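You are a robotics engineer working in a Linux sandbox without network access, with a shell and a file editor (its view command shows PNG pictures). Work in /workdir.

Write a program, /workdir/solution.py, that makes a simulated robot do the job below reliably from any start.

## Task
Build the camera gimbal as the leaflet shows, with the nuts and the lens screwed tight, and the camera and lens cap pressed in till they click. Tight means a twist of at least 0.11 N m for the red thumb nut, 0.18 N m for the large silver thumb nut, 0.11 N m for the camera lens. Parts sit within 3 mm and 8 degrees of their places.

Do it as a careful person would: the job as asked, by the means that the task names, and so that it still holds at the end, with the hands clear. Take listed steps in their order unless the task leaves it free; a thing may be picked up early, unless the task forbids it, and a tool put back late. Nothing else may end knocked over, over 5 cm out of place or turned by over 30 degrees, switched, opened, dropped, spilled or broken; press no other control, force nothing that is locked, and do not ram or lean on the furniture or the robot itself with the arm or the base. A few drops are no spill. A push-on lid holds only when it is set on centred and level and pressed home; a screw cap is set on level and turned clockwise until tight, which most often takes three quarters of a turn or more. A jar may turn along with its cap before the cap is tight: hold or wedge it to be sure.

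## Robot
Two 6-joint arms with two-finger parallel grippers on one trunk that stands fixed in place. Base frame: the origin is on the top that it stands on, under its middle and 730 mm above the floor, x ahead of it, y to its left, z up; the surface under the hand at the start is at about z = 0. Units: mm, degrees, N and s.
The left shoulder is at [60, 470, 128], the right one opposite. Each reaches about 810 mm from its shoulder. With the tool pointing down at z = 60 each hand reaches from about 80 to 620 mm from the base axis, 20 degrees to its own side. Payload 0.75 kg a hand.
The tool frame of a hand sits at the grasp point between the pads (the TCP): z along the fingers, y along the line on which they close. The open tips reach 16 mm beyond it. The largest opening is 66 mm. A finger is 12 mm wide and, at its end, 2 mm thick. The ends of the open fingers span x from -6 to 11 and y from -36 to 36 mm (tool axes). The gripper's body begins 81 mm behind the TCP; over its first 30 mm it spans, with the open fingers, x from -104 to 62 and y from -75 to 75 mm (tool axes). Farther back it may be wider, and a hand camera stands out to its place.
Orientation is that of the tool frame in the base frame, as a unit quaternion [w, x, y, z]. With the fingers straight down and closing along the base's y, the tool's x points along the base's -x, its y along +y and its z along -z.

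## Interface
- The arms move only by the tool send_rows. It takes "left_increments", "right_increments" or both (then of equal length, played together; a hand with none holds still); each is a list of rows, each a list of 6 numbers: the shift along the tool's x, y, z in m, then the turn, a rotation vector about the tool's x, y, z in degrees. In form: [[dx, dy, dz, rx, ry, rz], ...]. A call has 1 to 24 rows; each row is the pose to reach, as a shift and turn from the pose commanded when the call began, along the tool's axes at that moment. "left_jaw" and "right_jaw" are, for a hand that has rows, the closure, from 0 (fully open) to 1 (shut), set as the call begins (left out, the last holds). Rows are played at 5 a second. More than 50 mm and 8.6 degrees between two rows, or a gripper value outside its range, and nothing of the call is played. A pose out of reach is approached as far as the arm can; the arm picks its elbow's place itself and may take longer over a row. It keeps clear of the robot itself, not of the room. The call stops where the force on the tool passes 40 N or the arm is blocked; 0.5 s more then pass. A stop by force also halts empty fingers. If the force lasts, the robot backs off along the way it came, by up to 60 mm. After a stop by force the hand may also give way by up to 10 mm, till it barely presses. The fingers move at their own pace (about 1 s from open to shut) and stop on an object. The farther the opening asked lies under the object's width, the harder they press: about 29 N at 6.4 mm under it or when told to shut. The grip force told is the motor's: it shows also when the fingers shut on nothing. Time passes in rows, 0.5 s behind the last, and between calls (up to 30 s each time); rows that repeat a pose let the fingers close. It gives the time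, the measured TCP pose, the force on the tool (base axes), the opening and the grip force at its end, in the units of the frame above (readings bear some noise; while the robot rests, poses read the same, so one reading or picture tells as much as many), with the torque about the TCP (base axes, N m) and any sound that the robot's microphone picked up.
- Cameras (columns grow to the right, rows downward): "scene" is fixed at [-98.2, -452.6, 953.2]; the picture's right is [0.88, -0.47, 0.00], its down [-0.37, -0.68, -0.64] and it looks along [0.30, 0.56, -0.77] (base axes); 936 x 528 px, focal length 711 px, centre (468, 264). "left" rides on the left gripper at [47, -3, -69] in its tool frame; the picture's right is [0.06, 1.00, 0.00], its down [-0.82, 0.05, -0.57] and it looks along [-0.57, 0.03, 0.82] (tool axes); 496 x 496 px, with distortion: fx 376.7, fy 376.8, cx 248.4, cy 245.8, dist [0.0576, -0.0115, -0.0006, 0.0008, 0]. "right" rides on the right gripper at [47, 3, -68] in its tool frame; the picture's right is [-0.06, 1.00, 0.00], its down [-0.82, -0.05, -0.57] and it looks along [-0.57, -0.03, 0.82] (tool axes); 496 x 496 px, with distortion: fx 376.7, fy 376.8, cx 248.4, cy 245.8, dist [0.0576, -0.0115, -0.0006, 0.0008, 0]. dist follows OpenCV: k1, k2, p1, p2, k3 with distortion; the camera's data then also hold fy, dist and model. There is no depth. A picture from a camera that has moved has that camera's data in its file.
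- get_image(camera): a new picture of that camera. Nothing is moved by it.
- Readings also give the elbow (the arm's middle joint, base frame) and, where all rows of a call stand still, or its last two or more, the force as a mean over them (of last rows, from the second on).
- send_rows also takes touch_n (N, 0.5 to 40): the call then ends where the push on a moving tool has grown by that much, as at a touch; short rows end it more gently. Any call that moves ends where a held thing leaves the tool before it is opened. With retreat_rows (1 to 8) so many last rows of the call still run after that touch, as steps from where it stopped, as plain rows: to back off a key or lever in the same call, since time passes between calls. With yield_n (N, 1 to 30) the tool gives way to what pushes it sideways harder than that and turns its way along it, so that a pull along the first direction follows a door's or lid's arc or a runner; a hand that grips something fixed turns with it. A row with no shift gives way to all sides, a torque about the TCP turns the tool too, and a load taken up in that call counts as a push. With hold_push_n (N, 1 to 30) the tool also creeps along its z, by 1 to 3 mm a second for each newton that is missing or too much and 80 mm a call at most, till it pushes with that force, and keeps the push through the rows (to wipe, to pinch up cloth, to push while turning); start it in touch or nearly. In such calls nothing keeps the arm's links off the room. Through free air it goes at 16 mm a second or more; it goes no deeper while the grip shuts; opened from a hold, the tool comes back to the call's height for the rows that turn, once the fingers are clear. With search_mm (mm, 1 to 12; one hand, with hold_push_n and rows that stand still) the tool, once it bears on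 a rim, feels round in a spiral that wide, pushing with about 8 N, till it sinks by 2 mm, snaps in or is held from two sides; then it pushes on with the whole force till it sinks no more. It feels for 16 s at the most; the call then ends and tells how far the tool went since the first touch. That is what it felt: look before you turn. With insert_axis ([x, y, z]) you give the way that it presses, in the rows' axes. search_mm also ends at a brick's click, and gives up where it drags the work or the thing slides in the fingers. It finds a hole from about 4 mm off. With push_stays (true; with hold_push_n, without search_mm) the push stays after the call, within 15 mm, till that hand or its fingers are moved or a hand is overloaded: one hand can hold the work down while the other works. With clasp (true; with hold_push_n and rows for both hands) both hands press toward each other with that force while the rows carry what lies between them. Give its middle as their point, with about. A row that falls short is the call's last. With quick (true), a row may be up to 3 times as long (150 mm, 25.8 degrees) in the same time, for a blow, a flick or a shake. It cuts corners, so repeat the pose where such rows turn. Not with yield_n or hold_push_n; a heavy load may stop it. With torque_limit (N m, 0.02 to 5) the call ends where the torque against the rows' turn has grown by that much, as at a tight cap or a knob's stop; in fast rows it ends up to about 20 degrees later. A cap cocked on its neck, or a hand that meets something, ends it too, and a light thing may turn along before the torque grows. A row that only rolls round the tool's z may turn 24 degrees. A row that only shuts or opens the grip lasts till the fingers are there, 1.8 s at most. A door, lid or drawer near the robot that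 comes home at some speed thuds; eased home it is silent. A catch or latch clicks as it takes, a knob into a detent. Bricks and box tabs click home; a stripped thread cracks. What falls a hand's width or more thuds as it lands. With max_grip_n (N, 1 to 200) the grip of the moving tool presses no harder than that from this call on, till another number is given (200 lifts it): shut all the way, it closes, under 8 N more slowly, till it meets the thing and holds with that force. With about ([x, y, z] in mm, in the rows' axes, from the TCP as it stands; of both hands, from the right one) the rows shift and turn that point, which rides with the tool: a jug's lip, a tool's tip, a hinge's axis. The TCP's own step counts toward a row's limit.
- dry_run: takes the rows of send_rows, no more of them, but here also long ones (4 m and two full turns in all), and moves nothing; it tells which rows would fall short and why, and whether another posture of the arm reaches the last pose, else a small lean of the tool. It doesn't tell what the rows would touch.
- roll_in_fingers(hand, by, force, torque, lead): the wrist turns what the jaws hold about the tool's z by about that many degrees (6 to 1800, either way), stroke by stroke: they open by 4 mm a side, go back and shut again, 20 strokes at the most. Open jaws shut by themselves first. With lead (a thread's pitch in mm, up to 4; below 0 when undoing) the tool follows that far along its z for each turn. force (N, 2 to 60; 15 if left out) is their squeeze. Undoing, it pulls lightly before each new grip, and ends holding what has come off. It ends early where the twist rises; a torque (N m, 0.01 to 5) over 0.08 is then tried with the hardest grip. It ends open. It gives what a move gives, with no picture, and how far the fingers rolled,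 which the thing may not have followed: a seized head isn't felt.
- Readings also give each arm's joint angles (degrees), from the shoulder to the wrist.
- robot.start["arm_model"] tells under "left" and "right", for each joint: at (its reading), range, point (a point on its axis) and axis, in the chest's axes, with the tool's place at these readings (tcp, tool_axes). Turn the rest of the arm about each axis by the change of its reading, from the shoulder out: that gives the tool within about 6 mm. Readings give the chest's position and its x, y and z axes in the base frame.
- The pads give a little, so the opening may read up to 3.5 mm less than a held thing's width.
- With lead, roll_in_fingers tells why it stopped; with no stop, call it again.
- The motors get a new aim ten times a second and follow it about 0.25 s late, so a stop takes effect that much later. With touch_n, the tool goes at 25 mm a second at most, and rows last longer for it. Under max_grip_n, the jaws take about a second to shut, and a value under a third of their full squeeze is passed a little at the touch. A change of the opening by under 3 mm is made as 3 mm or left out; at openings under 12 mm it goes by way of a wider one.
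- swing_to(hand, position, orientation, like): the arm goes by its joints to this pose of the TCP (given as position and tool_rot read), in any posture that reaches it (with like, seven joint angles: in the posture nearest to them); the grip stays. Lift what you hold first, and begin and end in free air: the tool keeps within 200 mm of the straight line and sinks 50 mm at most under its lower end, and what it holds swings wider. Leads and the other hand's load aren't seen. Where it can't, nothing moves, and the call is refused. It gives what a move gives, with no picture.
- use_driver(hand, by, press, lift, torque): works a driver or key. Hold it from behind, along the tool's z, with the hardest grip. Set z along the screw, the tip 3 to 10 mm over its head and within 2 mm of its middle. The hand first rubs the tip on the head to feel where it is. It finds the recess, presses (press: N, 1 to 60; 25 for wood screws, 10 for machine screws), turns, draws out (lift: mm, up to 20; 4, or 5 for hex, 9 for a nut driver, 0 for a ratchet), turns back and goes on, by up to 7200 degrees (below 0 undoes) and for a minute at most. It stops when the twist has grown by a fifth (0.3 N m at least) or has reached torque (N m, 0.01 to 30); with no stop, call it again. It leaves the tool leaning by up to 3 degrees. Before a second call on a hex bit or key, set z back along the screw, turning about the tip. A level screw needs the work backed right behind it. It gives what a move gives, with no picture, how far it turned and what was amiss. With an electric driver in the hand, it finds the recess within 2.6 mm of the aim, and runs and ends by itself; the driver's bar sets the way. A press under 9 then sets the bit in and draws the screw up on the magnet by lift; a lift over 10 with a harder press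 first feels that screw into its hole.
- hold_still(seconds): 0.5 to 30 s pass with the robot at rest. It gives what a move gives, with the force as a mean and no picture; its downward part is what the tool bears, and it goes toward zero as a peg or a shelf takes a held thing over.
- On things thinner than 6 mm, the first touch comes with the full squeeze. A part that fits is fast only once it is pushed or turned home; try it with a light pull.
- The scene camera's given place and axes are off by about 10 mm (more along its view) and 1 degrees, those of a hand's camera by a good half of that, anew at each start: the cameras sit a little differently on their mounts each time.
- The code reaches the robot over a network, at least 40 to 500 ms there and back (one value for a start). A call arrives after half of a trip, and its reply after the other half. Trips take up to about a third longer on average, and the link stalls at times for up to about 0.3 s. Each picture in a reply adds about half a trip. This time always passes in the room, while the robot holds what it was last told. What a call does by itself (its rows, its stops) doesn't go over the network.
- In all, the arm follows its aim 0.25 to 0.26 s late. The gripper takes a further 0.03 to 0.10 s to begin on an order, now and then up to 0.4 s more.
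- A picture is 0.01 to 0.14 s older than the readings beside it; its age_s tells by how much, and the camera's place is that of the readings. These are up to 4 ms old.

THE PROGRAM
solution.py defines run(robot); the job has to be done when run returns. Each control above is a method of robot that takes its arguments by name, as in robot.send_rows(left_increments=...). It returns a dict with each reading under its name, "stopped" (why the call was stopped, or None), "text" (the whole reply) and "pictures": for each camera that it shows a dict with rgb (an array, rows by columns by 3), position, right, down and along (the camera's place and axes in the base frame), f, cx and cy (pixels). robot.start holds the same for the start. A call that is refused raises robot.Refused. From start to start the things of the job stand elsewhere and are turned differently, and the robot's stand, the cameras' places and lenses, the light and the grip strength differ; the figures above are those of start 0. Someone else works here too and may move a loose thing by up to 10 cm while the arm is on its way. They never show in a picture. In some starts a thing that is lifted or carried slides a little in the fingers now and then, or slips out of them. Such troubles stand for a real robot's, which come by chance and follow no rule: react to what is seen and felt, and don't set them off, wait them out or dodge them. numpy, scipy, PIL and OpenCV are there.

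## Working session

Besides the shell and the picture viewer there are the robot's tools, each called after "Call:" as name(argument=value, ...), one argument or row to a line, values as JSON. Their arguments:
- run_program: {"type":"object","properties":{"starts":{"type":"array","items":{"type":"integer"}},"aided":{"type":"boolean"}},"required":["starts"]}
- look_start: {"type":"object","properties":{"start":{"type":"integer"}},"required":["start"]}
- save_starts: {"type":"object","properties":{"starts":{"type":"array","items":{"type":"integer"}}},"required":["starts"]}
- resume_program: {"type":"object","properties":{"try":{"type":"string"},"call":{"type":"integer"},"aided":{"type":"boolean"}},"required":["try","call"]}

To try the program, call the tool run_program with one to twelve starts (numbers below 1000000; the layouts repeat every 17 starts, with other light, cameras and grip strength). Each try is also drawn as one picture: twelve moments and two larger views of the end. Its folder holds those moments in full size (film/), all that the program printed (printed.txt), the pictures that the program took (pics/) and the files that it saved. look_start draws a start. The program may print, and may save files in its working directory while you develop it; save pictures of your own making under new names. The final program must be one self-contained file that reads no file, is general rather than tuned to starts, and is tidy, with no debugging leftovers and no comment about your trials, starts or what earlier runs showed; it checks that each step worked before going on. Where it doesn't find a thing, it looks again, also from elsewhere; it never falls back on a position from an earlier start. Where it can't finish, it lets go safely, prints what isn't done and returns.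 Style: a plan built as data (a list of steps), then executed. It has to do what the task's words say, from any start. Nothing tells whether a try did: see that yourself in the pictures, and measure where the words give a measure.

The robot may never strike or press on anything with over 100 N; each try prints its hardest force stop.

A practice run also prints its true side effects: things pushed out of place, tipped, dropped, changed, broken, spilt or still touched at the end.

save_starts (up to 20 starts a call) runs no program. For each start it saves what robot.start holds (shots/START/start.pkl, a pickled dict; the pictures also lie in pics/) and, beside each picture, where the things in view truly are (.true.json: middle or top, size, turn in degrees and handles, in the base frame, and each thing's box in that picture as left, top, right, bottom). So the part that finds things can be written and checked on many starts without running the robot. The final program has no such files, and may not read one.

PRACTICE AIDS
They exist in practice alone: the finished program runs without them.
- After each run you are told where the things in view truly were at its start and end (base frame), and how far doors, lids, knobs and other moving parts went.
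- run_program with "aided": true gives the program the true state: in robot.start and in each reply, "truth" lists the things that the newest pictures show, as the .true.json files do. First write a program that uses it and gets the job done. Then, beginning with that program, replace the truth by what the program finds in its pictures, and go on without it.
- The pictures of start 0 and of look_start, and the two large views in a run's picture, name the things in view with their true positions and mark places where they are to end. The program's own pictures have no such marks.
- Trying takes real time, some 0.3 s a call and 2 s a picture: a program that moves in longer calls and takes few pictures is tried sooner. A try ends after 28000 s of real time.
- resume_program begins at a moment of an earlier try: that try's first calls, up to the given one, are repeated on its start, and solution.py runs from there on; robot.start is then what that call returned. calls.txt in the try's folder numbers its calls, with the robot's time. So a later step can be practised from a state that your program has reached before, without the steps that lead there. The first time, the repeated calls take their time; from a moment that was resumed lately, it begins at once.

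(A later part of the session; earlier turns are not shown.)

```bash
cd /workdir; cat src/30_vision.py src/40_arm.py
```

```text
# ---------------------------------------------------------------- pictures

def chroma(rgb):
    """Log red and log blue against green, which shadows leave alone, and log green."""
    light = np.log(cv2.GaussianBlur(rgb.astype(np.float32), (0, 0), 0.7) + 6)
    return light[..., 0] - light[..., 1], light[..., 2] - light[..., 1], light[..., 1]


def mat_colour(pictures):
    """The commonest hue among the well-lit pixels."""
    rgb = np.concatenate([picture[::4, ::4] for picture in pictures])
    red, blue, green = chroma(rgb)
    lit = green > np.percentile(green, 40)
    counts, reds, blues = np.histogram2d(red[lit], blue[lit], bins=50, range=[[-1.5, 0.5], [-1, 1]])
    i, j = np.unravel_index(cv2.GaussianBlur(counts, (0, 0), 1.0).argmax(), counts.shape)
    return np.median(rgb[lit & (abs(red - reds[i] - 0.02) < 0.12) & (abs(blue - blues[j] - 0.02) < 0.12)], axis=0)


class View:
    """An undistorted picture of a hand camera, with the arm's state when it was taken."""

    def __init__(self, arm, picture):
        self.arm, self.joints, self.opening = arm, arm.joints, arm.opening
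        self.focal = np.array([picture["f"], picture["fy"]])
        self.centre = np.array([picture["cx"], picture["cy"]])
        lens = np.array([[self.focal[0], 0, self.centre[0]], [0, self.focal[1], self.centre[1]], [0, 0, 1]])
        self.size = np.array(picture["rgb"].shape[1::-1])
        maps = cv2.initUndistortRectifyMap(lens, np.array(picture["dist"], float), None, lens,
                                           tuple(map(int, self.size)), cv2.CV_32FC1)
        self.rgb = cv2.remap(np.asarray(picture["rgb"], np.uint8), *maps, cv2.INTER_CUBIC,
                             borderMode=cv2.BORDER_REPLICATE)
        self.valid = (maps[0] > 2) & (maps[0] < self.size[0] - 3) & (maps[1] > 2) & (maps[1] < self.size[1] - 3)
        self.locate()

    def locate(self):
        """Places the camera by the arm's present calibration."""
        self.tool = self.arm.tool_at(self.joints)
        self.camera = self.tool @ self.arm.mount
        self.eye = self.camera[:3, 3]

    def project(self, points):
        local = (points - self.eye) @ self.camera[:3, :3]
        return self.centre + self.focal * local[..., :2] / np.maximum(local[..., 2:], 1.0)

    def on_level(self, pixels, height):
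        """Where the rays of pixels meet a level plane."""
        pixels = np.asarray(pixels, float)
        rays = np.concatenate([(pixels - self.centre) / self.focal, np.ones_like(pixels[..., :1])], axis=-1)
        rays = rays @ self.camera[:3, :3].T
        return self.eye + rays * (height - self.eye[2]) / np.minimum(rays[..., 2:], -1e-3)

    def lookup(self, image, pixels):
        """An image's values at pixels; nothing beyond the picture."""
        u, v = np.moveaxis(np.round(pixels).clip(0, self.size - 1).astype(int), -1, 0)
        return image[v, u] * self.valid[v, u]

    def fingers(self):
        return moved(fingers(self.opening), self.tool)

    def silhouette(self, solids):
        mask = np.zeros(self.valid.shape, np.uint8)
        for solid in solids:
            points = solid.samples[(solid.samples - self.eye) @ self.camera[:3, 2] > 5]
            if len(points) > 2:
                outline = cv2.convexHull(np.round(self.project(points) * 8).astype(np.int32))
                cv2.fillConvexPoly(mask, outline, 1, shift=3)
        return mask.astype(bool)

    def free(self, blockers=()):
        """The pixels that neither the fingers nor the blockers cover."""
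        covered = self.silhouette(self.fingers() + list(blockers)).astype(np.uint8)
        return self.valid & (cv2.dilate(covered, np.ones((9, 9), np.uint8)) == 0)

    @cached_property
    def colours(self):
        """A mask for each colour of the parts, judged against the mat."""
        mat = np.log(self.arm.mat + 6)
        red, blue, _ = chroma(self.rgb)
        red, blue = red - (mat[0] - mat[1]), blue - (mat[2] - mat[1])
        masks = {"mat": (red < 0.14) & (blue < 0.2) & (blue > -0.3),
                 "blue": (blue > 0.36) & (blue > red + 0.12),
                 "red": (red > 0.75) & (blue > -0.2),
                 "yellow": (red > 0.35) & (blue < -0.2)}
        return {**masks, "grey": ~(masks["mat"] | masks["blue"] | masks["red"] | masks["yellow"])}

    @cached_property
    def contrast(self):
        """Colour channels in which a shadow on the mat makes only a weak edge."""
        hue = self.arm.mat / np.linalg.norm(self.arm.mat)
        light = self.rgb @ hue
        return np.dstack([self.rgb - light[..., None] * hue, 0.2 * light]).astype(np.float32)

    @cached_property
    def grain(self):
        """For each pixel, the doubled direction of its edge as a complex number, up to 1 for a clear edge."""
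        smooth = cv2.GaussianBlur(self.contrast, (0, 0), 1.0)
        slope = cv2.Sobel(smooth, -1, 1, 0, scale=1 / 8) + 1j * cv2.Sobel(smooth, -1, 0, 1, scale=1 / 8)
        doubled = (slope**2).sum(axis=2) / ((abs(slope)**2).sum(axis=2) + 1.5)
        return cv2.GaussianBlur(doubled.real, (0, 0), 1.0) + 1j * cv2.GaussianBlur(doubled.imag, (0, 0), 1.0)

    def forget(self):
        for name in ("colours", "contrast", "grain"):
            self.__dict__.pop(name, None)

    def normals(self, points, tangents):
        along = self.project(points + 0.1 * tangents) - self.project(points)
        return along[..., ::-1] * [1, -1] / np.maximum(np.linalg.norm(along, axis=-1, keepdims=True), 1e-9)

    def agreement(self, points, tangents):
        """For each edge sample, how clearly the picture shows an edge there that runs its way."""
        normals = self.normals(points, tangents)
        return (self.lookup(self.grain, self.project(points)) * (normals[..., 0] - 1j * normals[..., 1])**2).real

    def edges(self, pixels, normals, span):
        """How far along its normal the nearest clear edge lies from each pixel, and its strength."""
        steps = np.arange(-span - 2, span + 2.01, 0.5)
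        across = np.array([-1.5, -0.5, 0.5, 1.5])[:, None] * (normals[:, None, None, ::-1] * [-1, 1])
        probes = pixels[:, None, None] + steps[:, None, None] * normals[:, None, None] + across
        probes = probes.reshape(len(pixels), -1, 2).astype(np.float32)
        profile = cv2.remap(self.contrast, probes, None, cv2.INTER_LINEAR, borderMode=cv2.BORDER_REPLICATE)
        profile = profile.reshape(len(pixels), len(steps), 4, -1).mean(axis=2)
        slope = 2 * np.linalg.norm(gaussian_filter1d(profile, 1.5, axis=1, order=1, mode="nearest"), axis=2)
        before, at, after, steps = slope[:, :-2], slope[:, 1:-1], slope[:, 2:], steps[1:-1]
        peaks = (at > before) & (at >= after) & (abs(steps) <= span)
        merit = peaks * (np.minimum(at, 6) * np.exp(-(steps / span)**2) + 0.01 * at)
        best = np.arange(len(pixels)), merit.argmax(axis=1)
        bulge = np.minimum(before[best] - 2 * at[best] + after[best], -1e-6)
        return steps[best[1]] + (0.25 * (before[best] - after[best]) / bulge).clip(-0.5, 0.5), at[best] * peaks[best]

    def outline(self, solids, blockers):
        """The edge samples of solids that this view can show, and their tangents."""
        chosen = [solid.outline(self.eye) for solid in solids]
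        points = np.concatenate([solid.samples[c] for solid, c in zip(solids, chosen)])
        tangents = np.concatenate([solid.tangents[c] for solid, c in zip(solids, chosen)])
        owner = np.repeat(np.arange(len(solids)), [c.sum() for c in chosen])
        shown = self.lookup(self.valid, self.project(points))
        for index, solid in enumerate(solids + blockers):
            tested = shown & (owner != index)
            shown[tested] = ~solid.hides(points[tested], self.eye, -0.05 if index < len(solids) else 0.8)
        return points[shown], tangents[shown]


# ---------------------------------------------------------------- fitting shapes to pictures

Fit = namedtuple("Fit", "frame quality samples")
GOOD_FIT = 0.4


def grid(*axes):
    """All steps over the given (span, pitch) of each of the six axes; 0 for an axis that stays."""
    values = [np.linspace(-axis[0], axis[0], 2 * math.ceil(axis[0] / axis[1]) + 1) if axis else [0] for axis in axes]
    return np.array(list(itertools.product(*values)))


def best_step(view, points, tangents, pivot, steps):
    """Of the steps about a pivot, the one that lays most edge samples on edges, as a motion."""
    few = slice(None, None, len(points) // 160 + 1)
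    points, tangents = apply(inverse(pivot), points[few]), tangents[few] @ pivot[:3, :3]
    scores = []
    for some in np.array_split(steps, len(steps) // 500 + 1):
        turns = (pivot[:3, :3] @ Rotation.from_rotvec(some[:, 3:], degrees=True).as_matrix()).transpose(0, 2, 1)
        scores.append(view.agreement(points @ turns + apply(pivot, some[:, :3])[:, None], tangents @ turns).mean(axis=1))
    doubt = ((steps / np.maximum(abs(steps).max(axis=0), 1e-9))**2).sum(axis=1)
    return pivot @ nudge(steps[np.argmax(np.concatenate(scores) * (1 - 0.05 * doubt))]) @ inverse(pivot)


def align(view, outline_at, pivot, spread, steps=None):
    """The motion that lays an outline on the picture's edges.

    outline_at gives the edge samples for a motion. spread is the motion's expected size along
    and about the pivot's axes, and steps are the motions to try first.
    """
    motion = np.eye(4)
    points, tangents = outline_at(motion)
    if steps is not None and len(points) >= 8:
        motion = best_step(view, points, tangents, pivot, steps)
    step, weights = difference(pivot, motion @ pivot), 1 / np.maximum(spread, 1e-3)**2
    for span in (5, 3, 2, 2):
        points, tangents = outline_at(motion)
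        if len(points) < 8:
            return Fit(motion, 0.0, 0)
        pixels, normals = view.project(points), view.normals(points, tangents)
        offsets, strength = view.edges(pixels, normals, span)
        local = apply(inverse(motion @ pivot), points)
        slopes = np.stack([((view.project(apply(pivot @ nudge(step + 0.05 * unit), local)) - pixels) * normals).sum(axis=1)
                           for unit in np.eye(6)], axis=1) / 0.05
        change = np.zeros(6)
        for _ in range(5):
            trust = (strength > 0.8) * np.minimum(1, strength / 3) / (1 + ((offsets - slopes @ change) * 3 / span)**2)
            change = np.linalg.solve(slopes.T * trust @ slopes + np.diag(weights), slopes.T * trust @ offsets - weights * step)
        step = step + change
        motion = pivot @ nudge(step) @ inverse(pivot)
    points, tangents = outline_at(motion)
    return Fit(motion, view.agreement(points, tangents).mean() if len(points) >= 8 else 0.0, len(points))


def fit(view, solids, frame, spread, steps=None, blockers=(), pivot=None):
    """Where the picture shows solids that are expected at frame."""
    blockers = view.fingers() + list(blockers)
    found = align(view, lambda motion: view.outline(moved(solids, motion @ frame), blockers),
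                  frame if pivot is None else pivot, np.array(spread, float), steps)
    return found._replace(frame=found.frame @ frame)


def colour_share(view, part, blockers=()):
    """How much of what the view can show of a part has the part's colour, and how much of it that is."""
    whole = view.silhouette(part.solids())
    shown = cv2.erode(whole.astype(np.uint8), np.ones((3, 3), np.uint8)).astype(bool) & view.free(blockers)
    return view.colours[part.kind.colour][shown].sum() / max(shown.sum(), 30), shown.sum() / max(whole.sum(), 1)


# ---------------------------------------------------------------- the arms

LOWEST_JOINTS = np.array([-165, -60, 24, -60, 10, -165])
HIGHEST_JOINTS = np.array([165, 62, 160, 60, 118, 165])
FARTHEST_INWARD = 73.5
ROW_UNITS = np.array([1e-3, 1e-3, 1e-3, 1, 1, 1])
STIFFNESS = 4900.0  # N mm per degree, at shoulder and elbow


class Setback(Exception):
    """Something did not go as it should; the step can be tried again."""


class Arm:
    """One arm: its readings, its calibration, and moves that allow for its soft, sticky joints.

    errors holds the joints' zero offsets, the shoulder's shift, the camera's shift and turn, and
    the shoulder's tilt.
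    """

    def __init__(self, robot, side):
        start = robot.start
        self.robot, self.side, self.sign = robot, side, 1 if side == "left" else -1
        self.shoulder = np.array([60.0, 470.0 * self.sign, 0.0]) + start["chest position"]
        picture = start["pictures"][side]
        axes = np.array([picture["right"], picture["down"], picture["along"]]).T
        self.camera_turn = nearest_rotation(np.array(start["arm_model"][side]["tool_axes"]) @ axes)
        self.set_errors(np.zeros(17))
        self.mat = None
        self.held = self.hold = None
        self.read(start)
        self.aim, self.way = self.joints, np.zeros(6)

    def read(self, reply):
        w, x, y, z = reply[self.side + "_tool_rot"]
        told = pose(reply[self.side + "_position"], Rotation.from_quat([x, y, z, w]).as_matrix())
        self.joints, self.opening = joints_for(told, self.shoulder), reply[self.side + "_width"]
        return reply

    def set_errors(self, errors):
        self.errors = errors.copy()
        self.stand = pose(self.shoulder + errors[6:9], turn((*errors[15:], 0)))
        self.mount = pose(np.array([47, -3 * self.sign, -68.5]) + errors[9:12], self.camera_turn @ turn(errors[12:15]))

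    def tool_at(self, joints):
        return self.stand @ forward(joints + self.errors[:6], 0)

    @property
    def tool(self):
        return self.tool_at(self.joints)

    def joints_to(self, tool):
        return joints_for(inverse(self.stand) @ tool, 0) - self.errors[:6]

    def allows(self, joints, slack=0):
        """Whether the joints are well within their ranges and the hand is not folded against its own stand."""
        return (np.all((joints > LOWEST_JOINTS - slack) & (joints < HIGHEST_JOINTS + slack))
                and -self.sign * joints[0] < FARTHEST_INWARD + slack / 2
                and self.bearing(forward(joints, self.shoulder)[:3, 3])[0] > 120 + min(60, 0.9 * abs(joints[5])) - slack)

    def can_follow(self, path):
        """Asks the robot whether it could take its joints along a path."""
        origin = forward(self.aim, self.shoulder)
        rows = [difference(origin, forward(joints + self.lead(joints), self.shoulder)) * ROW_UNITS
                for joints in path[::-(len(path) // 24 + 1)][::-1]]
        try:
            return "fall short" not in self.robot.dry_run(**{self.side + "_increments": np.array(rows).tolist()})["text"]
        except self.robot.Refused:
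            return False

    def bearing(self, point):
        """Distance and direction of a point from the shoulder, seen from above."""
        x, y = np.asarray(point)[:2] - self.shoulder[:2]
        return math.hypot(x, y), math.degrees(math.atan2(y, x))

    def look(self):
        return View(self, self.robot.get_image(camera=self.side)["pictures"][self.side])

    def lead(self, joints):
        """How far the aim must lie beyond the joints, against gravity and against friction."""
        reach = self.bearing(forward(joints, self.shoulder)[:3, 3])[0]
        sag = np.array([0, 0.05 - 0.003 * reach, -0.3, 0, 0, 0])
        return sag + self.way * [0.12, 0.45 + 0.0012 * reach, 0.35, 0.17, 0.22, 0.12]

    def send(self, rows, opening=None, **options):
        """One call of rows (mm and degrees, along the commanded tool's axes)."""
        options[self.side + "_increments"] = (np.array(rows, float) * ROW_UNITS).tolist()
        if opening is not None:
            options[self.side + "_jaw"] = float(np.clip(1 - opening / FULL_OPENING, 0, 1))
        reply = self.read(self.robot.send_rows(**options))
        if reply["stopped"]:
            self.aim, self.way = self.joints, np.zeros(6)
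        else:
            self.aim = joints_for(forward(self.aim, self.shoulder) @ nudge(np.array(rows[-1], float)), self.shoulder)
        return reply

    def follow(self, path, **options):
        """Takes the joints along a path; tells why it was stopped, if it was."""
        aims, last, last_aim = [], self.joints, self.aim
        for joints in path:
            self.way = np.where(abs(joints - last) > 0.03, np.sign(joints - last), self.way)
            aim = joints + self.lead(joints)
            step = difference(forward(last_aim, self.shoulder), forward(aim, self.shoulder))
            count = int(max(np.linalg.norm(step[:3]) / 45, np.linalg.norm(step[3:]) / 8)) + 1
            aims += list(np.linspace(last_aim, aim, count + 1)[1:])
            last, last_aim = joints, aim
        aims.append(last_aim)
        for first in range(0, len(aims), 24):
            reply = self.aim_at(aims[first:first + 24], **options)
            if reply["stopped"]:
                return reply["stopped"]
        return None

    def line_to(self, tool, pace=12.0):
        """The joints' path on which the tool goes straight to a pose."""
        start = self.tool
        step = difference(start, tool)
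        count = int(max(np.linalg.norm(step[:3]) / pace, np.linalg.norm(step[3:]) / 6)) + 1
        return [self.joints_to(start @ nudge(step * k / count)) for k in range(1, count + 1)]

    def slide(self, tool, pace=12.0, **options):
        return self.follow(self.line_to(tool, pace), **options)

    def settle(self, tool, point=TIPS, within=0.45, tries=10):
        """Corrects the joints until, left to rest, they put a point of the tool where that pose has it."""
        goal, trim = self.joints_to(tool), np.zeros(6)
        for attempt in range(tries):
            target = self.joints + self.correction(goal, point)
            self.way = np.where(abs(target - self.joints) > 0.03, np.sign(target - self.joints), 0)
            beyond = target + self.lead(target) + trim * abs(self.way)
            self.way = np.zeros(6)
            self.aim_at([beyond] * 3 + [target + self.lead(target)] * 2)
            trim = (trim + 0.6 * (target - self.joints)).clip(-1.5, 1.5)
            miss = apply(self.tool, point) - apply(tool, point)
            tilt = np.linalg.norm(difference(self.tool, tool)[3:])
            if np.hypot(*miss[:2]) < within * (1 + attempt / tries) and abs(miss[2]) < 1 and tilt < 0.8:
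                break
        return miss

    def correction(self, goal, point):
        """Far joints go to the goal; waist and elbow, the finest, make up for those that are near enough."""
        change = np.where(abs(goal - self.joints) > [0, 0.14, 0, 0.4, 0.4, 0.4], goal - self.joints, 0)
        change[[0, 2]] = 0
        place = apply(self.tool_at(self.joints + change), point)[:2]
        levers = np.array([apply(self.tool_at(self.joints + change + unit), point)[:2] - place for unit in np.eye(6)[[0, 2]]])
        needed = np.linalg.lstsq(levers.T, apply(self.tool_at(goal), point)[:2] - place, rcond=None)[0]
        change[[0, 2]] = np.where(abs(needed) * np.linalg.norm(levers, axis=1) > 0.25, needed, 0)
        return change

    def lever(self, joints):
        """How far the tool sinks for a radian of the shoulder and of the elbow."""
        sunk = [self.tool_at(joints)[2, 3] - self.tool_at(joints + 0.1 * unit)[2, 3] for unit in np.eye(6)[1:3]]
        return np.array([0, *sunk, 0, 0, 0]) / math.radians(0.1)

    def shoulder_step(self, joints, depth):
        return np.array([0, math.degrees(depth / self.lever(joints)[1]), 0, 0, 0, 0])

    def aim_at(self, aims, **options):
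        origin = forward(self.aim, self.shoulder)
        return self.send([difference(origin, forward(aim, self.shoulder)) for aim in aims], **options)

    def dip(self, depth):
        """Lowers the tool by the shoulder alone, while the other joints rest; gives how far it went."""
        before, self.way = self.tool[2, 3], np.array([0, 1, 0, 0, 0, 0])
        edge = self.joints + self.lead(self.joints)
        self.aim_at(edge + np.outer([0, 0.33, 0.67, 1, 1], self.shoulder_step(self.joints, depth)))
        return before - self.tool[2, 3]

    def bear_down(self, force, **options):
        """Presses straight down with about that force, or sinks some millimetres where nothing resists."""
        self.way = np.array([0, 1, 0, 0, 0, 0])
        beyond = np.outer([0.33, 0.67, 1, 1, 1], force * self.lever(self.joints) / STIFFNESS)
        return self.aim_at(self.joints + self.lead(self.joints) + beyond, **options)

    def set_jaws(self, opening, force=200):
        return self.send([np.zeros(6)] * 2, opening, max_grip_n=force)

    def press(self, force, rows=8, **options):
        """Goes down, and pushes with a force for a while."""
        down = self.tool[:3, :3].T @ [0, 0, -1]
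        if "search_mm" in options:
            options["insert_axis"] = down.tolist()
        reply = self.send([np.zeros(6)] * rows, hold_push_n=force, **options)
        self.after_contact(reply)
        return reply

    def after_contact(self, reply):
        """The robot moves the aim while it pushes: takes a guess at where it is."""
        if not reply["stopped"]:
            self.way = np.array([0, 1, 0, 0, 0, 0])
            self.aim = self.joints + self.lead(self.joints)

    def rebase(self):
        """In free air: makes the aim known again."""
        self.way = np.zeros(6)
        self.aim = self.joints + self.lead(self.joints)
        told = forward(self.aim, self.shoulder)
        x, y, z, w = Rotation.from_matrix(told[:3, :3]).as_quat().tolist()
        self.read(self.robot.swing_to(hand=self.side, position=told[:3, 3].tolist(), orientation=[w, x, y, z]))
```

```bash
cd /workdir; cat src/50_bench.py src/60_survey.py src/70_handling.py
```

```text
# ---------------------------------------------------------------- keeping clear of things

def cloud_of(kind):
    """Points on a part's edges, about 4 mm apart."""
    points = np.concatenate([solid.samples for solid in kind.solids])
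    return points[np.unique(np.round(points / 4), axis=0, return_index=True)[1]]


CLOUDS = {kind.name: cloud_of(kind) for kind, _ in KIT}
HULLS = {kind.name: Solid(np.concatenate([solid.corners for solid in kind.solids])) for kind, _ in KIT}
POLE = lathe([(58, 0), (58, 420)], facets=16)


class Bench:
    """What stands on the table."""

    def __init__(self):
        self.parts = []
        self.fixtures = [POLE]
        self.clutter = np.zeros((0, 3))

    def obstacles(self, *ignored):
        return np.concatenate([apply(part.frame, CLOUDS[part.kind.name]) for part in self.parts if part not in ignored]
                              + [solid.samples[::2] for solid in self.fixtures] + [self.clutter])

    def gap(self, tool, body, obstacles):
        """The least distance between a body that rides on the tool and the things round it."""
        near = apply(inverse(tool), obstacles[(abs(obstacles - tool[:3, 3]) < 230).all(axis=1)])
        corners = apply(tool, np.concatenate([solid.corners for solid in body]))
        return min([solid.distance(near).min(initial=99) for solid in body]
                   + [solid.distance(corners).min() for solid in self.fixtures])

    def neighbours(self, part):
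        """The solids of the other parts that may hide some of this one."""
        return [solid for other in self.parts if other is not part
                and np.linalg.norm(other.middle - part.middle) < other.kind.radius + part.kind.radius + 50
                for solid in other.solids()]


def body_of(arm, opening=None):
    load = [HULLS[arm.held.kind.name].moved(arm.hold)] if arm.held else []
    return fingers(arm.opening if opening is None else opening) + HOUSING + load


def joint_path(stops):
    """Joint angles in short steps through the stops."""
    path = []
    for start, end in zip(stops, stops[1:]):
        count = int((abs(end - start) / [4, 4, 5, 7, 7, 7.5]).max()) + 1
        path += list(np.linspace(start, end, count + 1)[1:])
    return path


def route(bench, arm, tool, then=()):
    """A path to a pose that passes over everything, or None. The arm must be able to go on to further poses."""
    body, obstacles = body_of(arm), bench.obstacles(arm.held)
    corners = np.concatenate([solid.corners for solid in body])
    ends = arm.tool, tool
    needed = min(20, *[bench.gap(end, body, obstacles) - 2 for end in ends])
    bottoms = [apply(end, corners)[:, 2].min() for end in ends]
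    far = np.linalg.norm((ends[0] - ends[1])[:2, 3]) > 60
    levels = [level for level in (70, 100, 130, 160, 190) if level > min(bottoms)]
    for level, reach in itertools.product([60 * far] + levels, (600, 520, 450)):
        stops = [arm.joints]
        for end, bottom in zip(ends, bottoms):
            distance, direction = arm.bearing(wrist_of(end))
            shift = rot_z(direction) @ [np.clip(distance, 215, reach) - distance, 0, max(0, level - bottom)]
            stops.append(arm.joints_to(pose(shift) @ end))
        path = joint_path(stops + [arm.joints_to(tool)])
        if (all(arm.allows(joints, 4) and bench.gap(arm.tool_at(joints), body, obstacles) >= needed for joints in path[2:])
                and arm.can_follow(path + [arm.joints_to(further) for further in then])):
            return [joints for joints, last in zip(path, [arm.joints] + path) if abs(joints - last).max() > 0.01]
    return None


def travel(bench, arm, tool, **options):
    path = route(bench, arm, tool)
    if path is None:
        raise Setback(f"no free way for the {arm.side} hand")
    stopped = arm.follow(path, **options)
    if stopped:
        raise Setback(f"the {arm.side} hand was stopped on its way: {stopped}")


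# ---------------------------------------------------------------- finding the parts

# The hand's distance, inward direction and height from the shoulder's foot; its roll, lean and bank.
SURVEY = [(290, 0, 210, 0, -12, 0), (330, 28, 210, 0, -12, 0), (200, 35, 210, 0, -12, 0),
          (230, 65, 210, 0, -12, 0), (390, 48, 210, 0, -12, 0), (350, 68, 210, 0, -12, 0),
          (470, 62, 200, -40, 0, 0), (460, 60, 200, 70, 0, 0), (430, 55, 200, 150, 15, 0),
          (390, 40, 190, 90, 0, 15), (340, 55, 130, 20, -15, -15), (330, 45, 130, -60, 10, 15),
          (380, 30, 190, -90, 0, -15), (380, 40, 200, -150, 20, 0), (320, 15, 130, -30, 10, 0)]
PARK = (290, 0, 210, 0, 0, 0)


def station(arm, distance, inward, height, roll, lean, bank):
    heading = rot_z(-arm.sign * inward)
    rotation = heading @ turn((arm.sign * bank, 0, 0)) @ rot_y(-lean) @ tool_rotation(arm.sign * roll)
    return pose(arm.shoulder * [1, 1, 0] + heading @ [distance, 0, height], rotation)


def tour(arm, stations):
    """Visits stations high over the table, with open fingers; yields at each."""
    for place in stations:
        if not arm.follow(joint_path([arm.joints, arm.joints_to(station(arm, *place))]), opening=FULL_OPENING):
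            arm.send([np.zeros(6)] * 2)
            yield


def finger_corners():
    return np.concatenate([(FINGER_EDGES + [0, FULL_OPENING / 2, 0]) * [1, side, 1] for side in BOTH])


def finger_pixels(views):
    """Where the open fingers' corners lie in an arm's pictures, from the median of them."""
    view = copy.copy(views[0])
    view.rgb = np.median([other.rgb for other in views], axis=0).astype(np.uint8)
    view.forget()
    corners = finger_corners()
    lines = [np.linspace(a, b, int(np.linalg.norm(b - a) / 1.5) + 2)[1:-1] for a, b in corners]
    points = apply(view.tool, np.concatenate(lines))
    tangents = np.concatenate([np.gradient(line, axis=0) for line in lines]) @ view.tool[:3, :3].T
    found = align(view, lambda motion: (apply(motion, points), tangents @ motion[:3, :3].T), view.tool @ view.arm.mount,
                  np.array([8, 8, 8, 0.6, 0.6, 0.6]), grid((14, 0.9), (14, 0.9), (14, 2), 0, 0, 0))
    shift = (inverse(found.frame @ view.tool) @ view.camera - view.arm.mount)[:3, 3]
    view.arm.set_errors(view.arm.errors + np.r_[np.zeros(9), shift, np.zeros(5)])
    return view.project(apply(found.frame @ view.tool, corners))


Sighting = namedtuple("Sighting", "kind frame quality view")


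def blobs(view, colour, free):
    """Patches of one colour, with their holes filled."""
    mask = cv2.morphologyEx((view.colours[colour] & free).astype(np.uint8), cv2.MORPH_OPEN, np.ones((3, 3), np.uint8))
    for contour in cv2.findContours(mask, cv2.RETR_EXTERNAL, cv2.CHAIN_APPROX_SIMPLE)[0]:
        if cv2.contourArea(contour) > 90:
            yield cv2.drawContours(np.zeros_like(mask), [contour], 0, 1, -1).astype(bool)


def centroid(mask):
    moments = cv2.moments(mask.astype(np.uint8))
    return np.array([moments["m10"], moments["m01"]]) / max(moments["m00"], 1)


def overlay(view, kind, blob, free):
    """The standing pose in which a part covers a blob best, or None if it is no match."""
    level = np.concatenate([solid.samples[:, 2] for solid in kind.solids]).mean() * 0.6
    middle = view.on_level(centroid(blob), level)
    distance = np.linalg.norm(middle - view.eye)
    if distance > 480 or not 0.2 < blob.sum() / (np.pi * (kind.radius * view.focal[0] / distance)**2) < 3.2:
        return None
    rated = []
    for yaw in np.arange(0, kind.period or 1, 12):
        frame = pose(middle * [1, 1, 0], rot_z(yaw))
        for _ in range(2):
            shown = view.silhouette(moved(kind.solids, frame)) & free
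            frame = pose(middle - view.on_level(centroid(shown), level)) @ frame if shown.any() else frame
        shown = view.silhouette(moved(kind.solids, frame)) & free
        rated.append(((shown & blob).sum() / (shown | blob).sum(), frame))
    overlap, frame = max(rated, key=lambda entry: entry[0])
    return frame if overlap > 0.6 else None


def looks_right(view, part, free):
    """Whether a part is in view, shows its colour, and stands against the mat."""
    whole = view.silhouette(part.solids()).astype(np.uint8)
    rim = cv2.dilate(whole, np.ones((11, 11), np.uint8)) > cv2.dilate(whole, np.ones((7, 7), np.uint8))
    shown, rim = whole.astype(bool) & free, rim & free
    return (shown.sum() > 0.8 * whole.sum() and rim.sum() > 20 and view.colours["mat"][rim].mean() > 0.55
            and view.colours[part.kind.colour][shown].mean() > 0.5)


def sightings(view, kinds, unsure=0.0, blockers=()):
    """The standing parts of these kinds that a view shows; unsure is the doubt in its height."""
    found, free = [], view.free(blockers)
    for colour in {kind.colour for kind in kinds}:
        for blob in blobs(view, colour, free):
            rivals = []
            for kind in kinds:
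                frame = overlay(view, kind, blob, free) if kind.colour == colour else None
                if frame is not None:
                    pitch, turned = np.linalg.norm(frame[:3, 3] - view.eye) / 150, kind.period > 0
                    steps = grid((3 * pitch, pitch), (3 * pitch, pitch), 0, 0, 0, (9, 1.5) if turned else 0)
                    best = fit(view, kind.solids, frame, (20, 20, unsure, 0, 0, 20 * turned), steps, blockers)
                    if best.quality > GOOD_FIT and looks_right(view, Part(kind, best.frame), free):
                        rivals.append(Sighting(kind, best.frame, best.quality, view))
            found += sorted(rivals, key=lambda sighting: sighting.quality)[-1:]
    view.forget()
    return found


ERROR_SIZES = np.array([1.3, 0.5, 0.5, 3, 3, 3, 8, 5, 3, 8, 8, 8, 0.6, 0.6, 0.6, 0.3, 0.3])


def calibrate(arms, views, seen, fingertips, tolerances):
    """Finds the errors with which all sightings of a round part fall on one place.

    Sightings of a kind count as the same part while they are about a tolerance apart.
    """
    seen = [sighting for sighting in seen if not sighting.kind.period]
    pixels = [s.view.project(Part(s.kind, s.frame).middle) for s in seen]
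    pairs = np.array([(i, j) for (i, a), (j, b) in itertools.combinations(enumerate(seen), 2)
                      if a.kind is b.kind and a.view is not b.view]).reshape(-1, 2).T
    firsts = [next(view for view in views if view.arm is arm) for arm in arms]

    def measure(errors):
        for arm, own in zip(arms, errors.reshape(len(arms), -1)):
            arm.set_errors(own)
        for view in views:
            view.locate()
        places = np.array([s.view.on_level(pixel, s.kind.height / 2) for s, pixel in zip(seen, pixels)])
        tips = [view.project(apply(view.tool, finger_corners())) - tip for view, tip in zip(firsts, fingertips)]
        return places, np.r_[(places[pairs[0]] - places[pairs[1]])[:, :2].ravel(), np.ravel(tips)]

    errors, prior = np.concatenate([arm.errors for arm in arms]), 1 / np.tile(ERROR_SIZES, len(arms))**2
    for tolerance in tolerances:
        places, misses = measure(errors)
        slopes = np.array([measure(errors + 0.01 * unit)[1] - misses for unit in np.eye(len(errors))]) / 0.01
        rays = places - [s.view.eye for s in seen]
        blur = ((rays**2).sum(axis=1) / rays[:, 2] / 1200)**2
        doubt = blur[pairs[0]] + blur[pairs[1]] + tolerance**2 / 4
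        weights = np.exp(-(misses[:2 * len(doubt)].reshape(-1, 2)**2).sum(axis=1) / (10 * doubt))
        partners = np.bincount(pairs.ravel(), np.tile(weights, 2), len(seen)) + 1
        weights = np.repeat(4 * weights / (partners[pairs[0]] + partners[pairs[1]]) / doubt, 2)
        weights = np.r_[weights, np.full(len(misses) - len(weights), 5.0)]
        errors = errors - np.linalg.solve(slopes * weights @ slopes.T + np.diag(prior), slopes * weights @ misses + prior * errors)
    measure(errors)


# ---------------------------------------------------------------- picking up and putting down

Grasp = namedtuple("Grasp", "grip yaw lean")


def grasp_pose(frame, grasp):
    """The tool pose of a grasp on a part at frame. A round part lies on the wrist's roll axis."""
    rotation = tool_rotation(grasp.yaw, grasp.lean)
    tips = TIPS * [0.25 if grasp.grip.yaws is None else 1, 1, 1]
    return frame @ pose(grasp.grip.tips - rotation @ tips + [0, 0, abs(grasp.lean) / 12], rotation)


def jaw_room(grip):
    return min(FULL_OPENING, grip.width + 18)


def approach_height(part, grasp):
    return max(part.kind.height - grasp.grip.tips[2] + 22, 40)


def backed(tool, distance):
    return tool @ pose((0, 0, -distance))


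def grasps(bench, arm, part, leans):
    """The possible grasps: upright, roomy and comfortable ones first."""
    obstacles, heading = bench.obstacles(part), arm.bearing(part.middle)[1] - yaw_of(part.frame)
    for lean in leans:
        rated = []
        for grip in part.kind.grips:
            body = fingers(jaw_room(grip)) + HOUSING
            for yaw in grip.yaws or heading + np.arange(-150, 151, 15):
                grasp = Grasp(grip, yaw, lean)
                tools = [backed(grasp_pose(part.frame, grasp), rise) for rise in (0, approach_height(part, grasp))]
                if all(arm.allows(arm.joints_to(tool)) for tool in tools):
                    gap = min(bench.gap(tool, body, obstacles) for tool in tools)
                    effort = abs(arm.joints_to(tools[0])[5]) / 30 + arm.bearing(tools[0][:3, 3])[0] / 50
                    rated += [(effort - min(gap, 12), grasp)] * bool(gap > 3)
        yield from [grasp for _, grasp in sorted(rated, key=lambda entry: entry[0])[:5]]


def spot(bench, view, part, doubt=8):
    """Updates where a standing part is from a close view; tells whether it is there."""
    pitch, turned = np.linalg.norm(part.middle - view.eye) / 125, part.kind.period > 0
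    steps = grid((doubt, pitch), (doubt, pitch), 0, 0, 0, (doubt, 2) if turned else 0)
    blockers = bench.neighbours(part)
    found = fit(view, part.kind.solids, part.frame, (doubt, doubt, 0, 0, 0, doubt * turned), steps, blockers)
    if found.quality < GOOD_FIT or found.samples < 20:
        return False
    part.frame = found.frame
    return True


def check_hold(view, arm):
    """Updates how the part sits in the fingers; tells whether it is still there."""
    part, turned = arm.held, arm.held.kind.period > 0
    pivot = view.tool @ pose(TIPS)
    found = fit(view, part.kind.solids, view.tool @ arm.hold, (1, 0.4, 0.02, 0.05, 0.05, turned), pivot=pivot)
    if found.quality < GOOD_FIT:
        return False
    arm.hold, part.frame = inverse(view.tool) @ found.frame, found.frame
    return True


def pick_up(bench, arm, part, leans=(0,)):
    for grasp in grasps(bench, arm, part, leans):
        tool, rise = grasp_pose(part.frame, grasp), approach_height(part, grasp)
        if route(bench, arm, backed(tool, rise), [tool]):
            break
    else:
        raise Setback(f"no room to take the {part.kind.name}")
    travel(bench, arm, backed(tool, rise), opening=jaw_room(grasp.grip))
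    if not spot(bench, arm.look(), part):
        raise Setback(f"the {part.kind.name} is not where it was")
    tool = grasp_pose(part.frame, grasp)
    arm.slide(backed(tool, rise - 15))
    if arm.slide(backed(tool, 1), pace=7):
        raise Setback(f"the fingers met something over the {part.kind.name}")
    arm.settle(tool, within=0.8)
    arm.set_jaws(0, grasp.grip.force)
    if not grasp.grip.width - 4.5 < arm.opening < grasp.grip.width + 2.5:
        raise Setback(f"the fingers missed the {part.kind.name}")
    hold = inverse(arm.tool) @ part.frame
    arm.held, arm.hold = part, pose((0, -apply(hold, grasp.grip.tips)[1], 0)) @ hold
    arm.slide(backed(arm.tool, rise))


def let_go(arm, rise):
    """Opens the fingers and draws the hand up."""
    part = arm.held
    part.frame, arm.held = arm.tool @ arm.hold, None
    arm.set_jaws(min(FULL_OPENING, arm.opening + 12))
    arm.slide(backed(arm.tool, rise), pace=9)
    arm.rebase()
```

```bash
cd /workdir; cat dev/dbg.py dev/x1.py dev/e15.py dev/e16.py dev/replay.py dev/show.py; ls runs
```

```text
# ======================= dev only
import pickle, os, time, json, sys
np.set_printoptions(suppress=True,precision=2,linewidth=220)
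class Counter:
    def __init__(s,robot,n=0): s.r=robot; s.start=robot.start; s.Refused=robot.Refused; s.n=n; s.last=robot.start; s.truth=robot.start.get('truth')
    def __getattr__(s,name):
        f=getattr(s.r,name)
        def g(**kw):
            s.n+=1; out=f(**kw)
            if name=='dry_run':
                if 'fall short' in out['text']: say('  dry',out['text'][:200])
                return out
            if name!='get_image': s.last=out
            elif out.get('truth'): s.truth=out['truth']
            t=[l for l in out['text'].split('\n') if l and not l.startswith(('left','right','chest','clock','truth','stops so far'))] if name!='get_image' else []
            if t: say('  >',name,{k:v for k,v in kw.items() if 'incr' not in k and k not in('position','orientation')},[l[:230] for l in t])
            return out
        return g
DBG={'robot':None,'n':0}
def say(*a):
    with open('log.txt','a') as f: print(f"[{DBG['robot'].n} {DBG['robot'].last['clock']:.0f}s]",*a,file=f)
def state(arm,tag=''):
    r=DBG['robot'].last; say(tag,'tcp',arm.tool[:3,3],'tilt %.1f'%tilt_of(arm.tool),'q6 %.0f'%arm.joints[5],'w',arm.opening,'g',r[arm.side+'_grasp_force'],'F',r.get(arm.side+'_mean force',r[arm.side+'_force']),'M',r[arm.side+'_moment'],*(['part',(arm.tool@arm.hold)[:3,3]] if arm.held else []))
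def true(name,near=None):
    T=[t for t in DBG['robot'].truth or [] if name in t['name']]
    if near is not None and T: T=[min(T,key=lambda t:np.linalg.norm(np.array(t['centre'])-near))]
    return [(t['centre'],t['yaw'],t['tilt'],t['foot_top_z']) for t in T]
_fit=fit
def fit(view,solids,frame,spread,steps=None,blockers=(),pivot=None):
    f=_fit(view,solids,frame,spread,steps,blockers,pivot)
    if DBG.get('quiet'): return f
    who=sys._getframe(1).f_code.co_name; n=DBG['robot'].n
    say('  fit',who,'q %.2f n %d'%(f.quality,f.samples),'at',f.frame[:3,3],'moved',f.frame[:3,3]-frame[:3,3],turn_vector(f.frame[:3,:3]@frame[:3,:3].T))
    if DBG.get('im',(0,))[0] is not view: DBG['im']=(view,cv2.resize((255*(view.rgb[:,:,::-1]/255.)**.7).astype(np.uint8),None,fx=2,fy=2,interpolation=cv2.INTER_CUBIC),[0])
    _,im,k=DBG['im']
    for u in view.project(view.outline(moved(solids,f.frame),view.fingers()+list(blockers))[0]): cv2.circle(im,tuple(np.round((u*2+.5)*8).astype(int)),10,[(0,255,255),(255,255,0),(255,0,255),(0,255,0)][k[0]%4],-1,cv2.LINE_AA,3)
    k[0]+=1; os.makedirs('fits',exist_ok=True); cv2.imwrite(f'fits/{n:04d}.jpg',im)
    return f
_settle=Arm.settle
def settle(self,*a,**k):
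    n=DBG['robot'].n; m=_settle(self,*a,**k); say('  settle',DBG['robot'].n-n,m); return m
Arm.settle=settle
def save_state(bench,arms,extra=None):
    idx=lambda p: None if p is None else bench.parts.index(p)
    d=dict(n=DBG['robot'].n,parts=[(p.kind.name,{k:v for k,v in p.__dict__.items() if k!='kind'}) for p in bench.parts],fixtures=[f.corners for f in bench.fixtures],bench={k:v for k,v in bench.__dict__.items() if isinstance(v,np.ndarray)},
      arms=[{k:(idx(v) if k=='held' else v) for k,v in a.__dict__.items() if k!='robot'} for a in arms],extra=extra)
    os.makedirs('ck',exist_ok=True); pickle.dump(d,open(f"ck/{d['n']}.pkl",'wb')); say('CHECKPOINT',extra)
def load_state(path,robot):
    d=pickle.load(open(path,'rb')); robot.n=d['n']; K={k.name:k for k,_ in KIT}; bench=Bench(); bench.__dict__.update(d['bench'])
    bench.fixtures=[Solid(c) for c in d['fixtures']]
    for n,v in d['parts']: p=Part(K[n],None); p.__dict__.update(v); bench.parts.append(p)
    arms=[]
    for v in d['arms']:
        a=Arm.__new__(Arm); a.__dict__.update(v); a.robot=robot; a.held=None if v['held'] is None else bench.parts[v['held']]; arms.append(a)
    return bench,arms,d['extra']
LOG=[]
_send=Arm.send
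def send(self,rows,opening=None,**o):
    r=_send(self,rows,opening,**o); s=self.side
    LOG.append((DBG['robot'].n,s,self.aim.copy(),self.joints.copy(),r.get(s+'_mean force',r[s+'_force']),r[s+'_moment'],self.way.copy(),o.get('hold_push_n'),r['stopped']))
    return r
Arm.send=send
def dump(): pickle.dump(LOG,open('sends.pkl','wb'))
CAL0={'left':[-0.31, 0.49, -0.17, 1.05, -0.04, -0.46, -1.25, -1.13, -0.22, 5.46, 4.91, -1.92, -0.3, 0.51, -0.27, 0.02, -0.41],'right':[0.63, 0.14, -0.42, -2.48, 0.12, 0.52, -1.42, 2.52, -1.51, 0.14, 1.68, 1.96, -0.07, -0.38, -0.03, -0.16, -0.06]}
def setup0(robot):
    bench=Bench(); arms=[Arm(robot,s) for s in('left','right')]
    for a,m in zip(arms,([99.,138,117],[105.,144,120])): a.set_errors(np.array(CAL0[a.side])); a.mat=np.array(m)
    N={'mounting':BASE,'blue':BLUE,'white':WHITE,'floating':FLOAT,'motor':MOTOR,'yoke':YOKE,'red':RED}
    for t in json.load(open('/workdir/shots/0/pics/000_scene.true.json'))['things']:
        k=[v for n,v in N.items() if n in t['name']][0]; bench.parts.append(Part(k,pose((*t['centre'][:2],0),rot_z(t['yaw']))))
    bench.parts+=[Part(k,pose((x,y,0),rot_z(a))) for k,x,y,a in[(CAMERA,462,-90,86),(LENS,228,-116,0),(CAP,437,-244,0),(SILVER,62,-72,0)]]
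    bench.fixtures.append(Solid(np.array([(x,y,z) for y in(-130,290) for x,z in((545,0),(690,280),(760,0))],float)))
    return bench,arms
def first(bench,kind,arm): return min([p for p in bench.parts if p.kind is kind and p.seat is None],key=lambda p:arm.bearing(p.middle)[0])
def base_of(bench): return [p for p in bench.parts if p.kind is BASE][0]

def Fz(arm): r=DBG['robot'].last; return r.get(arm.side+'_mean force',r[arm.side+'_force'])[2]
def track(bench,view,arm):
    base=base_of(bench); stack=[p for p in bench.parts if p.seat is not None]
    solids=BASE.solids+[s for p in stack for s in moved(p.kind.solids,p.seat)]
    f=fit(view,solids,base.frame,(4,4,0,0,0,4),grid((6,1.2),(6,1.2),0,0,0,(6,1.5)),arm.held.solids() if arm.held else [])
    base.frame=pose((*f.frame[:2,3],0),rot_z(yaw_of(f.frame)))
    for p in stack: p.frame=base.frame@p.seat
    return f
def local(bench,view,arm,solids):
    base=base_of(bench)
    f=fit(view,solids,base.frame,(1,1,.01,.01,.01,.01),None,arm.held.solids() if arm.held else [])
    base.frame=pose((*f.frame[:2,3],0),base.frame[:3,:3])
def goal_of(bench,arm,seat,yaw,bias=(0,0)):
    def goal(z):
        F=pose((*bias,0))@base_of(bench).frame@pose((*seat[:2,3],z),seat[:3,:3]); per=arm.held.kind.period or 1
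        return min((F@pose(rotation=rot_z(a))@inverse(arm.hold) for a in range(0,360,per)),key=lambda T:abs(wrap(yaw_of(T)+180-yaw)))
    return goal
def depth(bench,arm,seat=np.eye(4)): return apply(inverse(base_of(bench).frame),(arm.tool@arm.hold)[:3,3])-[*seat[:2,3],0]
def hover_at(bench,arm,goal,entry,hover=2.0):
    q=arm.joints_to(goal(entry)); T=arm.tool_at(q-arm.shoulder_step(q,hover))
    arm.slide(raised(T,1),pace=6); arm.settle(T,arm.hold[:3,3])
def enter(bench,arm,goal,entry,seat,need=3):
    hover_at(bench,arm,goal,entry); d0=depth(bench,arm,seat)
    arm.dip(d0[2]-entry+2); say('dip',d0,'->',depth(bench,arm,seat),'F',Fz(arm))
    for k in range(3):
        if k: wiggle(arm,.8)
        arm.dip(2.2); d=depth(bench,arm,seat); say('dip',k,d,'F',Fz(arm))
        if d[2]<entry-need: return True
        if k and d[2]>entry-.3: break
    return False
def seated(bench,arm,seat,rise=50):
    p=arm.held; let_go(arm,rise); p.seat=seat; p.frame=base_of(bench).frame@seat
    v=arm.look(); track(bench,v,arm); say('true',true('mounting'),true(p.kind.name.split()[-2] if ' ' in p.kind.name else p.kind.name,p.middle))
def relay(bench,arm,part,xy,leans=(0,-15,15,-25,30,45)):
    pick_up(bench,arm,part,leans); check_hold(arm.look(),arm); state(arm,'held')
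    T=min((pose((*xy,0),rot_z(a))@inverse(arm.hold) for a in range(0,360,15)),key=lambda T:abs(arm.joints_to(T)[5])+abs(arm.joints_to(T)[3]))
    travel(bench,arm,raised(T,40)); arm.slide(raised(T,2),pace=8); state(arm,'low'); arm.dip((arm.tool@arm.hold)[2,3]+1); state(arm,'down'); let_go(arm,60)
    spot(bench,arm.look(),part); say('true',true(part.kind.name.split()[0],part.middle))
def park(bench,arm): travel(bench,arm,pose(arm.shoulder*[1,1,0]+[290,0,200],tool_rotation(0)))
def aim_over(bench,arm,seat,entry,yaw=None,bias=(0,0),look=25,target=None):
    if yaw is None: yaw=arm.bearing(apply(base_of(bench).frame,seat[:3,3]))[1]
    travel(bench,arm,goal_of(bench,arm,seat,yaw)(entry+look))
    v=arm.look(); check_hold(v,arm); track(bench,v,arm)
    if target: local(bench,v,arm,target)
    return goal_of(bench,arm,seat,yaw,bias)

def wiggle(arm,radius=1.1,loops=3):
    o=forward(arm.aim,arm.shoulder); a0=arm.aim.copy(); rows=[]
    for k in range(1,23):
        r=radius*min(1,.35+k/22); t=k*2*np.pi*loops/22
        rows.append(difference(o,forward(a0+[0,0,0,r*np.cos(t),r*np.sin(t),0],arm.shoulder)))
    return arm.send(rows+[np.zeros(6)]*2)

def slip_on(bench,arm,p,seat,entry,target,yaw=None,force=6,release=True):
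    for k in range(4):
        goal=aim_over(bench,arm,seat,entry,yaw=yaw,target=target)
        if enter(bench,arm,goal,entry,seat): break
        arm.slide(goal(entry+10))
    else: raise Setback('no entry')
    if not release: return goal
    arm.slide(goal(seat[2,3]+1),pace=6); say('slid',depth(bench,arm,seat),Fz(arm))
    arm.bear_down(force); say('home',depth(bench,arm,seat),Fz(arm)); seated(bench,arm,seat)
def stud_top(i,z): return [lathe([(2.5,z),(2.5,46.4),(2,47)],STUDS[i],12)]
def Mz(arm): r=DBG['robot'].last; return r[arm.side+'_moment'][2]
def roll(arm,by,pace=20,**o):
    n=int(abs(by)/pace+.99); return arm.send([[0,0,0,0,0,by*k/n] for k in [*range(1,n+1),n]],**o)
def run(robot):
    robot=DBG['robot']=Counter(robot); bench,arms,_=load_state('/workdir/runs/021_start0/ck/150.pkl',robot); L,R=arms
    relay(bench,L,first(bench,WHITE,L),(400,480))
    for i,stud in enumerate(STUDS):
        p=first(bench,WHITE,L); pick_up(bench,L,p,(0,15)); slip_on(bench,L,p,pose((*stud,25)),47,stud_top(i,25))
    save_state(bench,arms,'white')
    i=0; p=first(bench,RED,L); pick_up(bench,L,p,(0,15)); seat=pose((*STUDS[i],37))
    h=L.bearing(apply(base_of(bench).frame,seat[:3,3]))[1]
    goal=aim_over(bench,L,seat,47,yaw=h+120,target=stud_top(i,37)); enter(bench,L,goal,47,seat); L.look(); save_state(bench,arms,'redon')
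    for k in range(8):
        L.bear_down(4); roll(L,30); say('rolled',L.joints[5].round(1),depth(bench,L,seat),Fz(L),Mz(L))
    save_state(bench,arms,'redturned'); dump()
import re
def run(robot):
    robot=DBG['robot']=Counter(robot); bench,arms=setup0(robot); L=arms[0]
    L.rebase(); L.slide(pose(L.shoulder*[1,1,0]+[300,0,180],tool_rotation(0)))
    for h in (-55,15):
      for z in (18,60):
        for lean in (30,15,0,-10,-20,-30,-45):
          row=''
          for roll in (-150,-120,-90,-60,-30,-15,0,15,30,60,90,120,150):
            R=tool_rotation(h+roll,lean); o=forward(L.aim,L.shoulder); P=lambda r:pose(L.shoulder*[1,1,0]+rot_z(h)@[r,0,z],R); hi=joints_for(P(300),L.shoulder)
            Q=[forward(x,L.shoulder) for x in np.linspace(L.aim,hi,5)[1:]]+[P(60)]
            t=robot.r.dry_run(**{L.side+'_increments':[(difference(o,x)*[1e-3,1e-3,1e-3,1,1,1]).tolist() for x in Q]})['text']
            m=re.search(r'short: row 5 \(row 5: (.*?); short by ([\d.]+)',t)
            row+='   . ' if 'every' in t else (' %3.0f'%(float(m.group(2))+60)+('b' if 'body' in m.group(1) else 'j') if m else '   ? ')
          say('%4d %3d %3d'%(h,z,lean),row)
import glob,pickle,sys,time,json
exec(''.join(open(f).read() for f in sorted(glob.glob('src/*.py'))))
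from mont import montage
np.set_printoptions(suppress=True,precision=2,linewidth=220)
NAMES={'mounting':BASE,'blue':BLUE,'white':WHITE,'floating':FLOAT,'motor':MOTOR,'yoke':YOKE,'red':RED,'silver':SILVER,'cap':CAP,'camera lens':LENS,'camera':CAMERA}
def kind_of(name):
    for n,k in NAMES.items():
        if n in name: return k
class R: pass
def load(path):
    log=pickle.load(open(path,'rb')); r=R(); r.start=log[0][2]; arms={k:Arm(r,k) for k in('left','right')}; views=[]; truth={}
    for n,kw,out in log:
        for t in out.get('truth') or []: truth[(t['name'],*t['centre'])]=t
        if n=='get_image':
            a=arms[kw['camera']]; pic=out['pictures'][a.side]
            views.append(View(a,pic))
        else:
            for a in arms.values(): a.read(out)
    for a in arms.values(): a.mat=mat_colour([v.rgb for v in views if v.arm is a])
    return list(arms.values()),views,list(truth.values())
import sys,cv2,glob
from mont import montage
run=glob.glob(f'runs/{sys.argv[1]}*')[0]; cols=int(sys.argv[2]); scale=float(sys.argv[3])
ims=[cv2.imread(f'{run}/fits/{int(n):04d}.jpg') if glob.glob(f'{run}/fits/{int(n):04d}.jpg') else cv2.resize(cv2.imread(glob.glob(f'{run}/pics/{int(n):03d}_*.png')[0]),None,fx=2,fy=2) for n in sys.argv[4:]]
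montage([cv2.resize(i,None,fx=scale,fy=scale,interpolation=cv2.INTER_AREA) for i in ims],cols,'view/a.png',sys.argv[4:])
002_start1
003_start0
004_start0
005_start0
005_start10
005_start6
006_start0
007_start0
007_start9
008_start0
009_start0
009_start17
010_start17
011_start0
012_start0
012_start1
012_start2
012_start3
012_start4
012_start5
012_start6
012_start7
012_start8
013_start0
014_start0
015_start0
016_start0
017_start0
018_start0
019_start0
020_start0
021_start0
022_start0
023_start0
024_start0
025_start0
026_start0
027_start0
```

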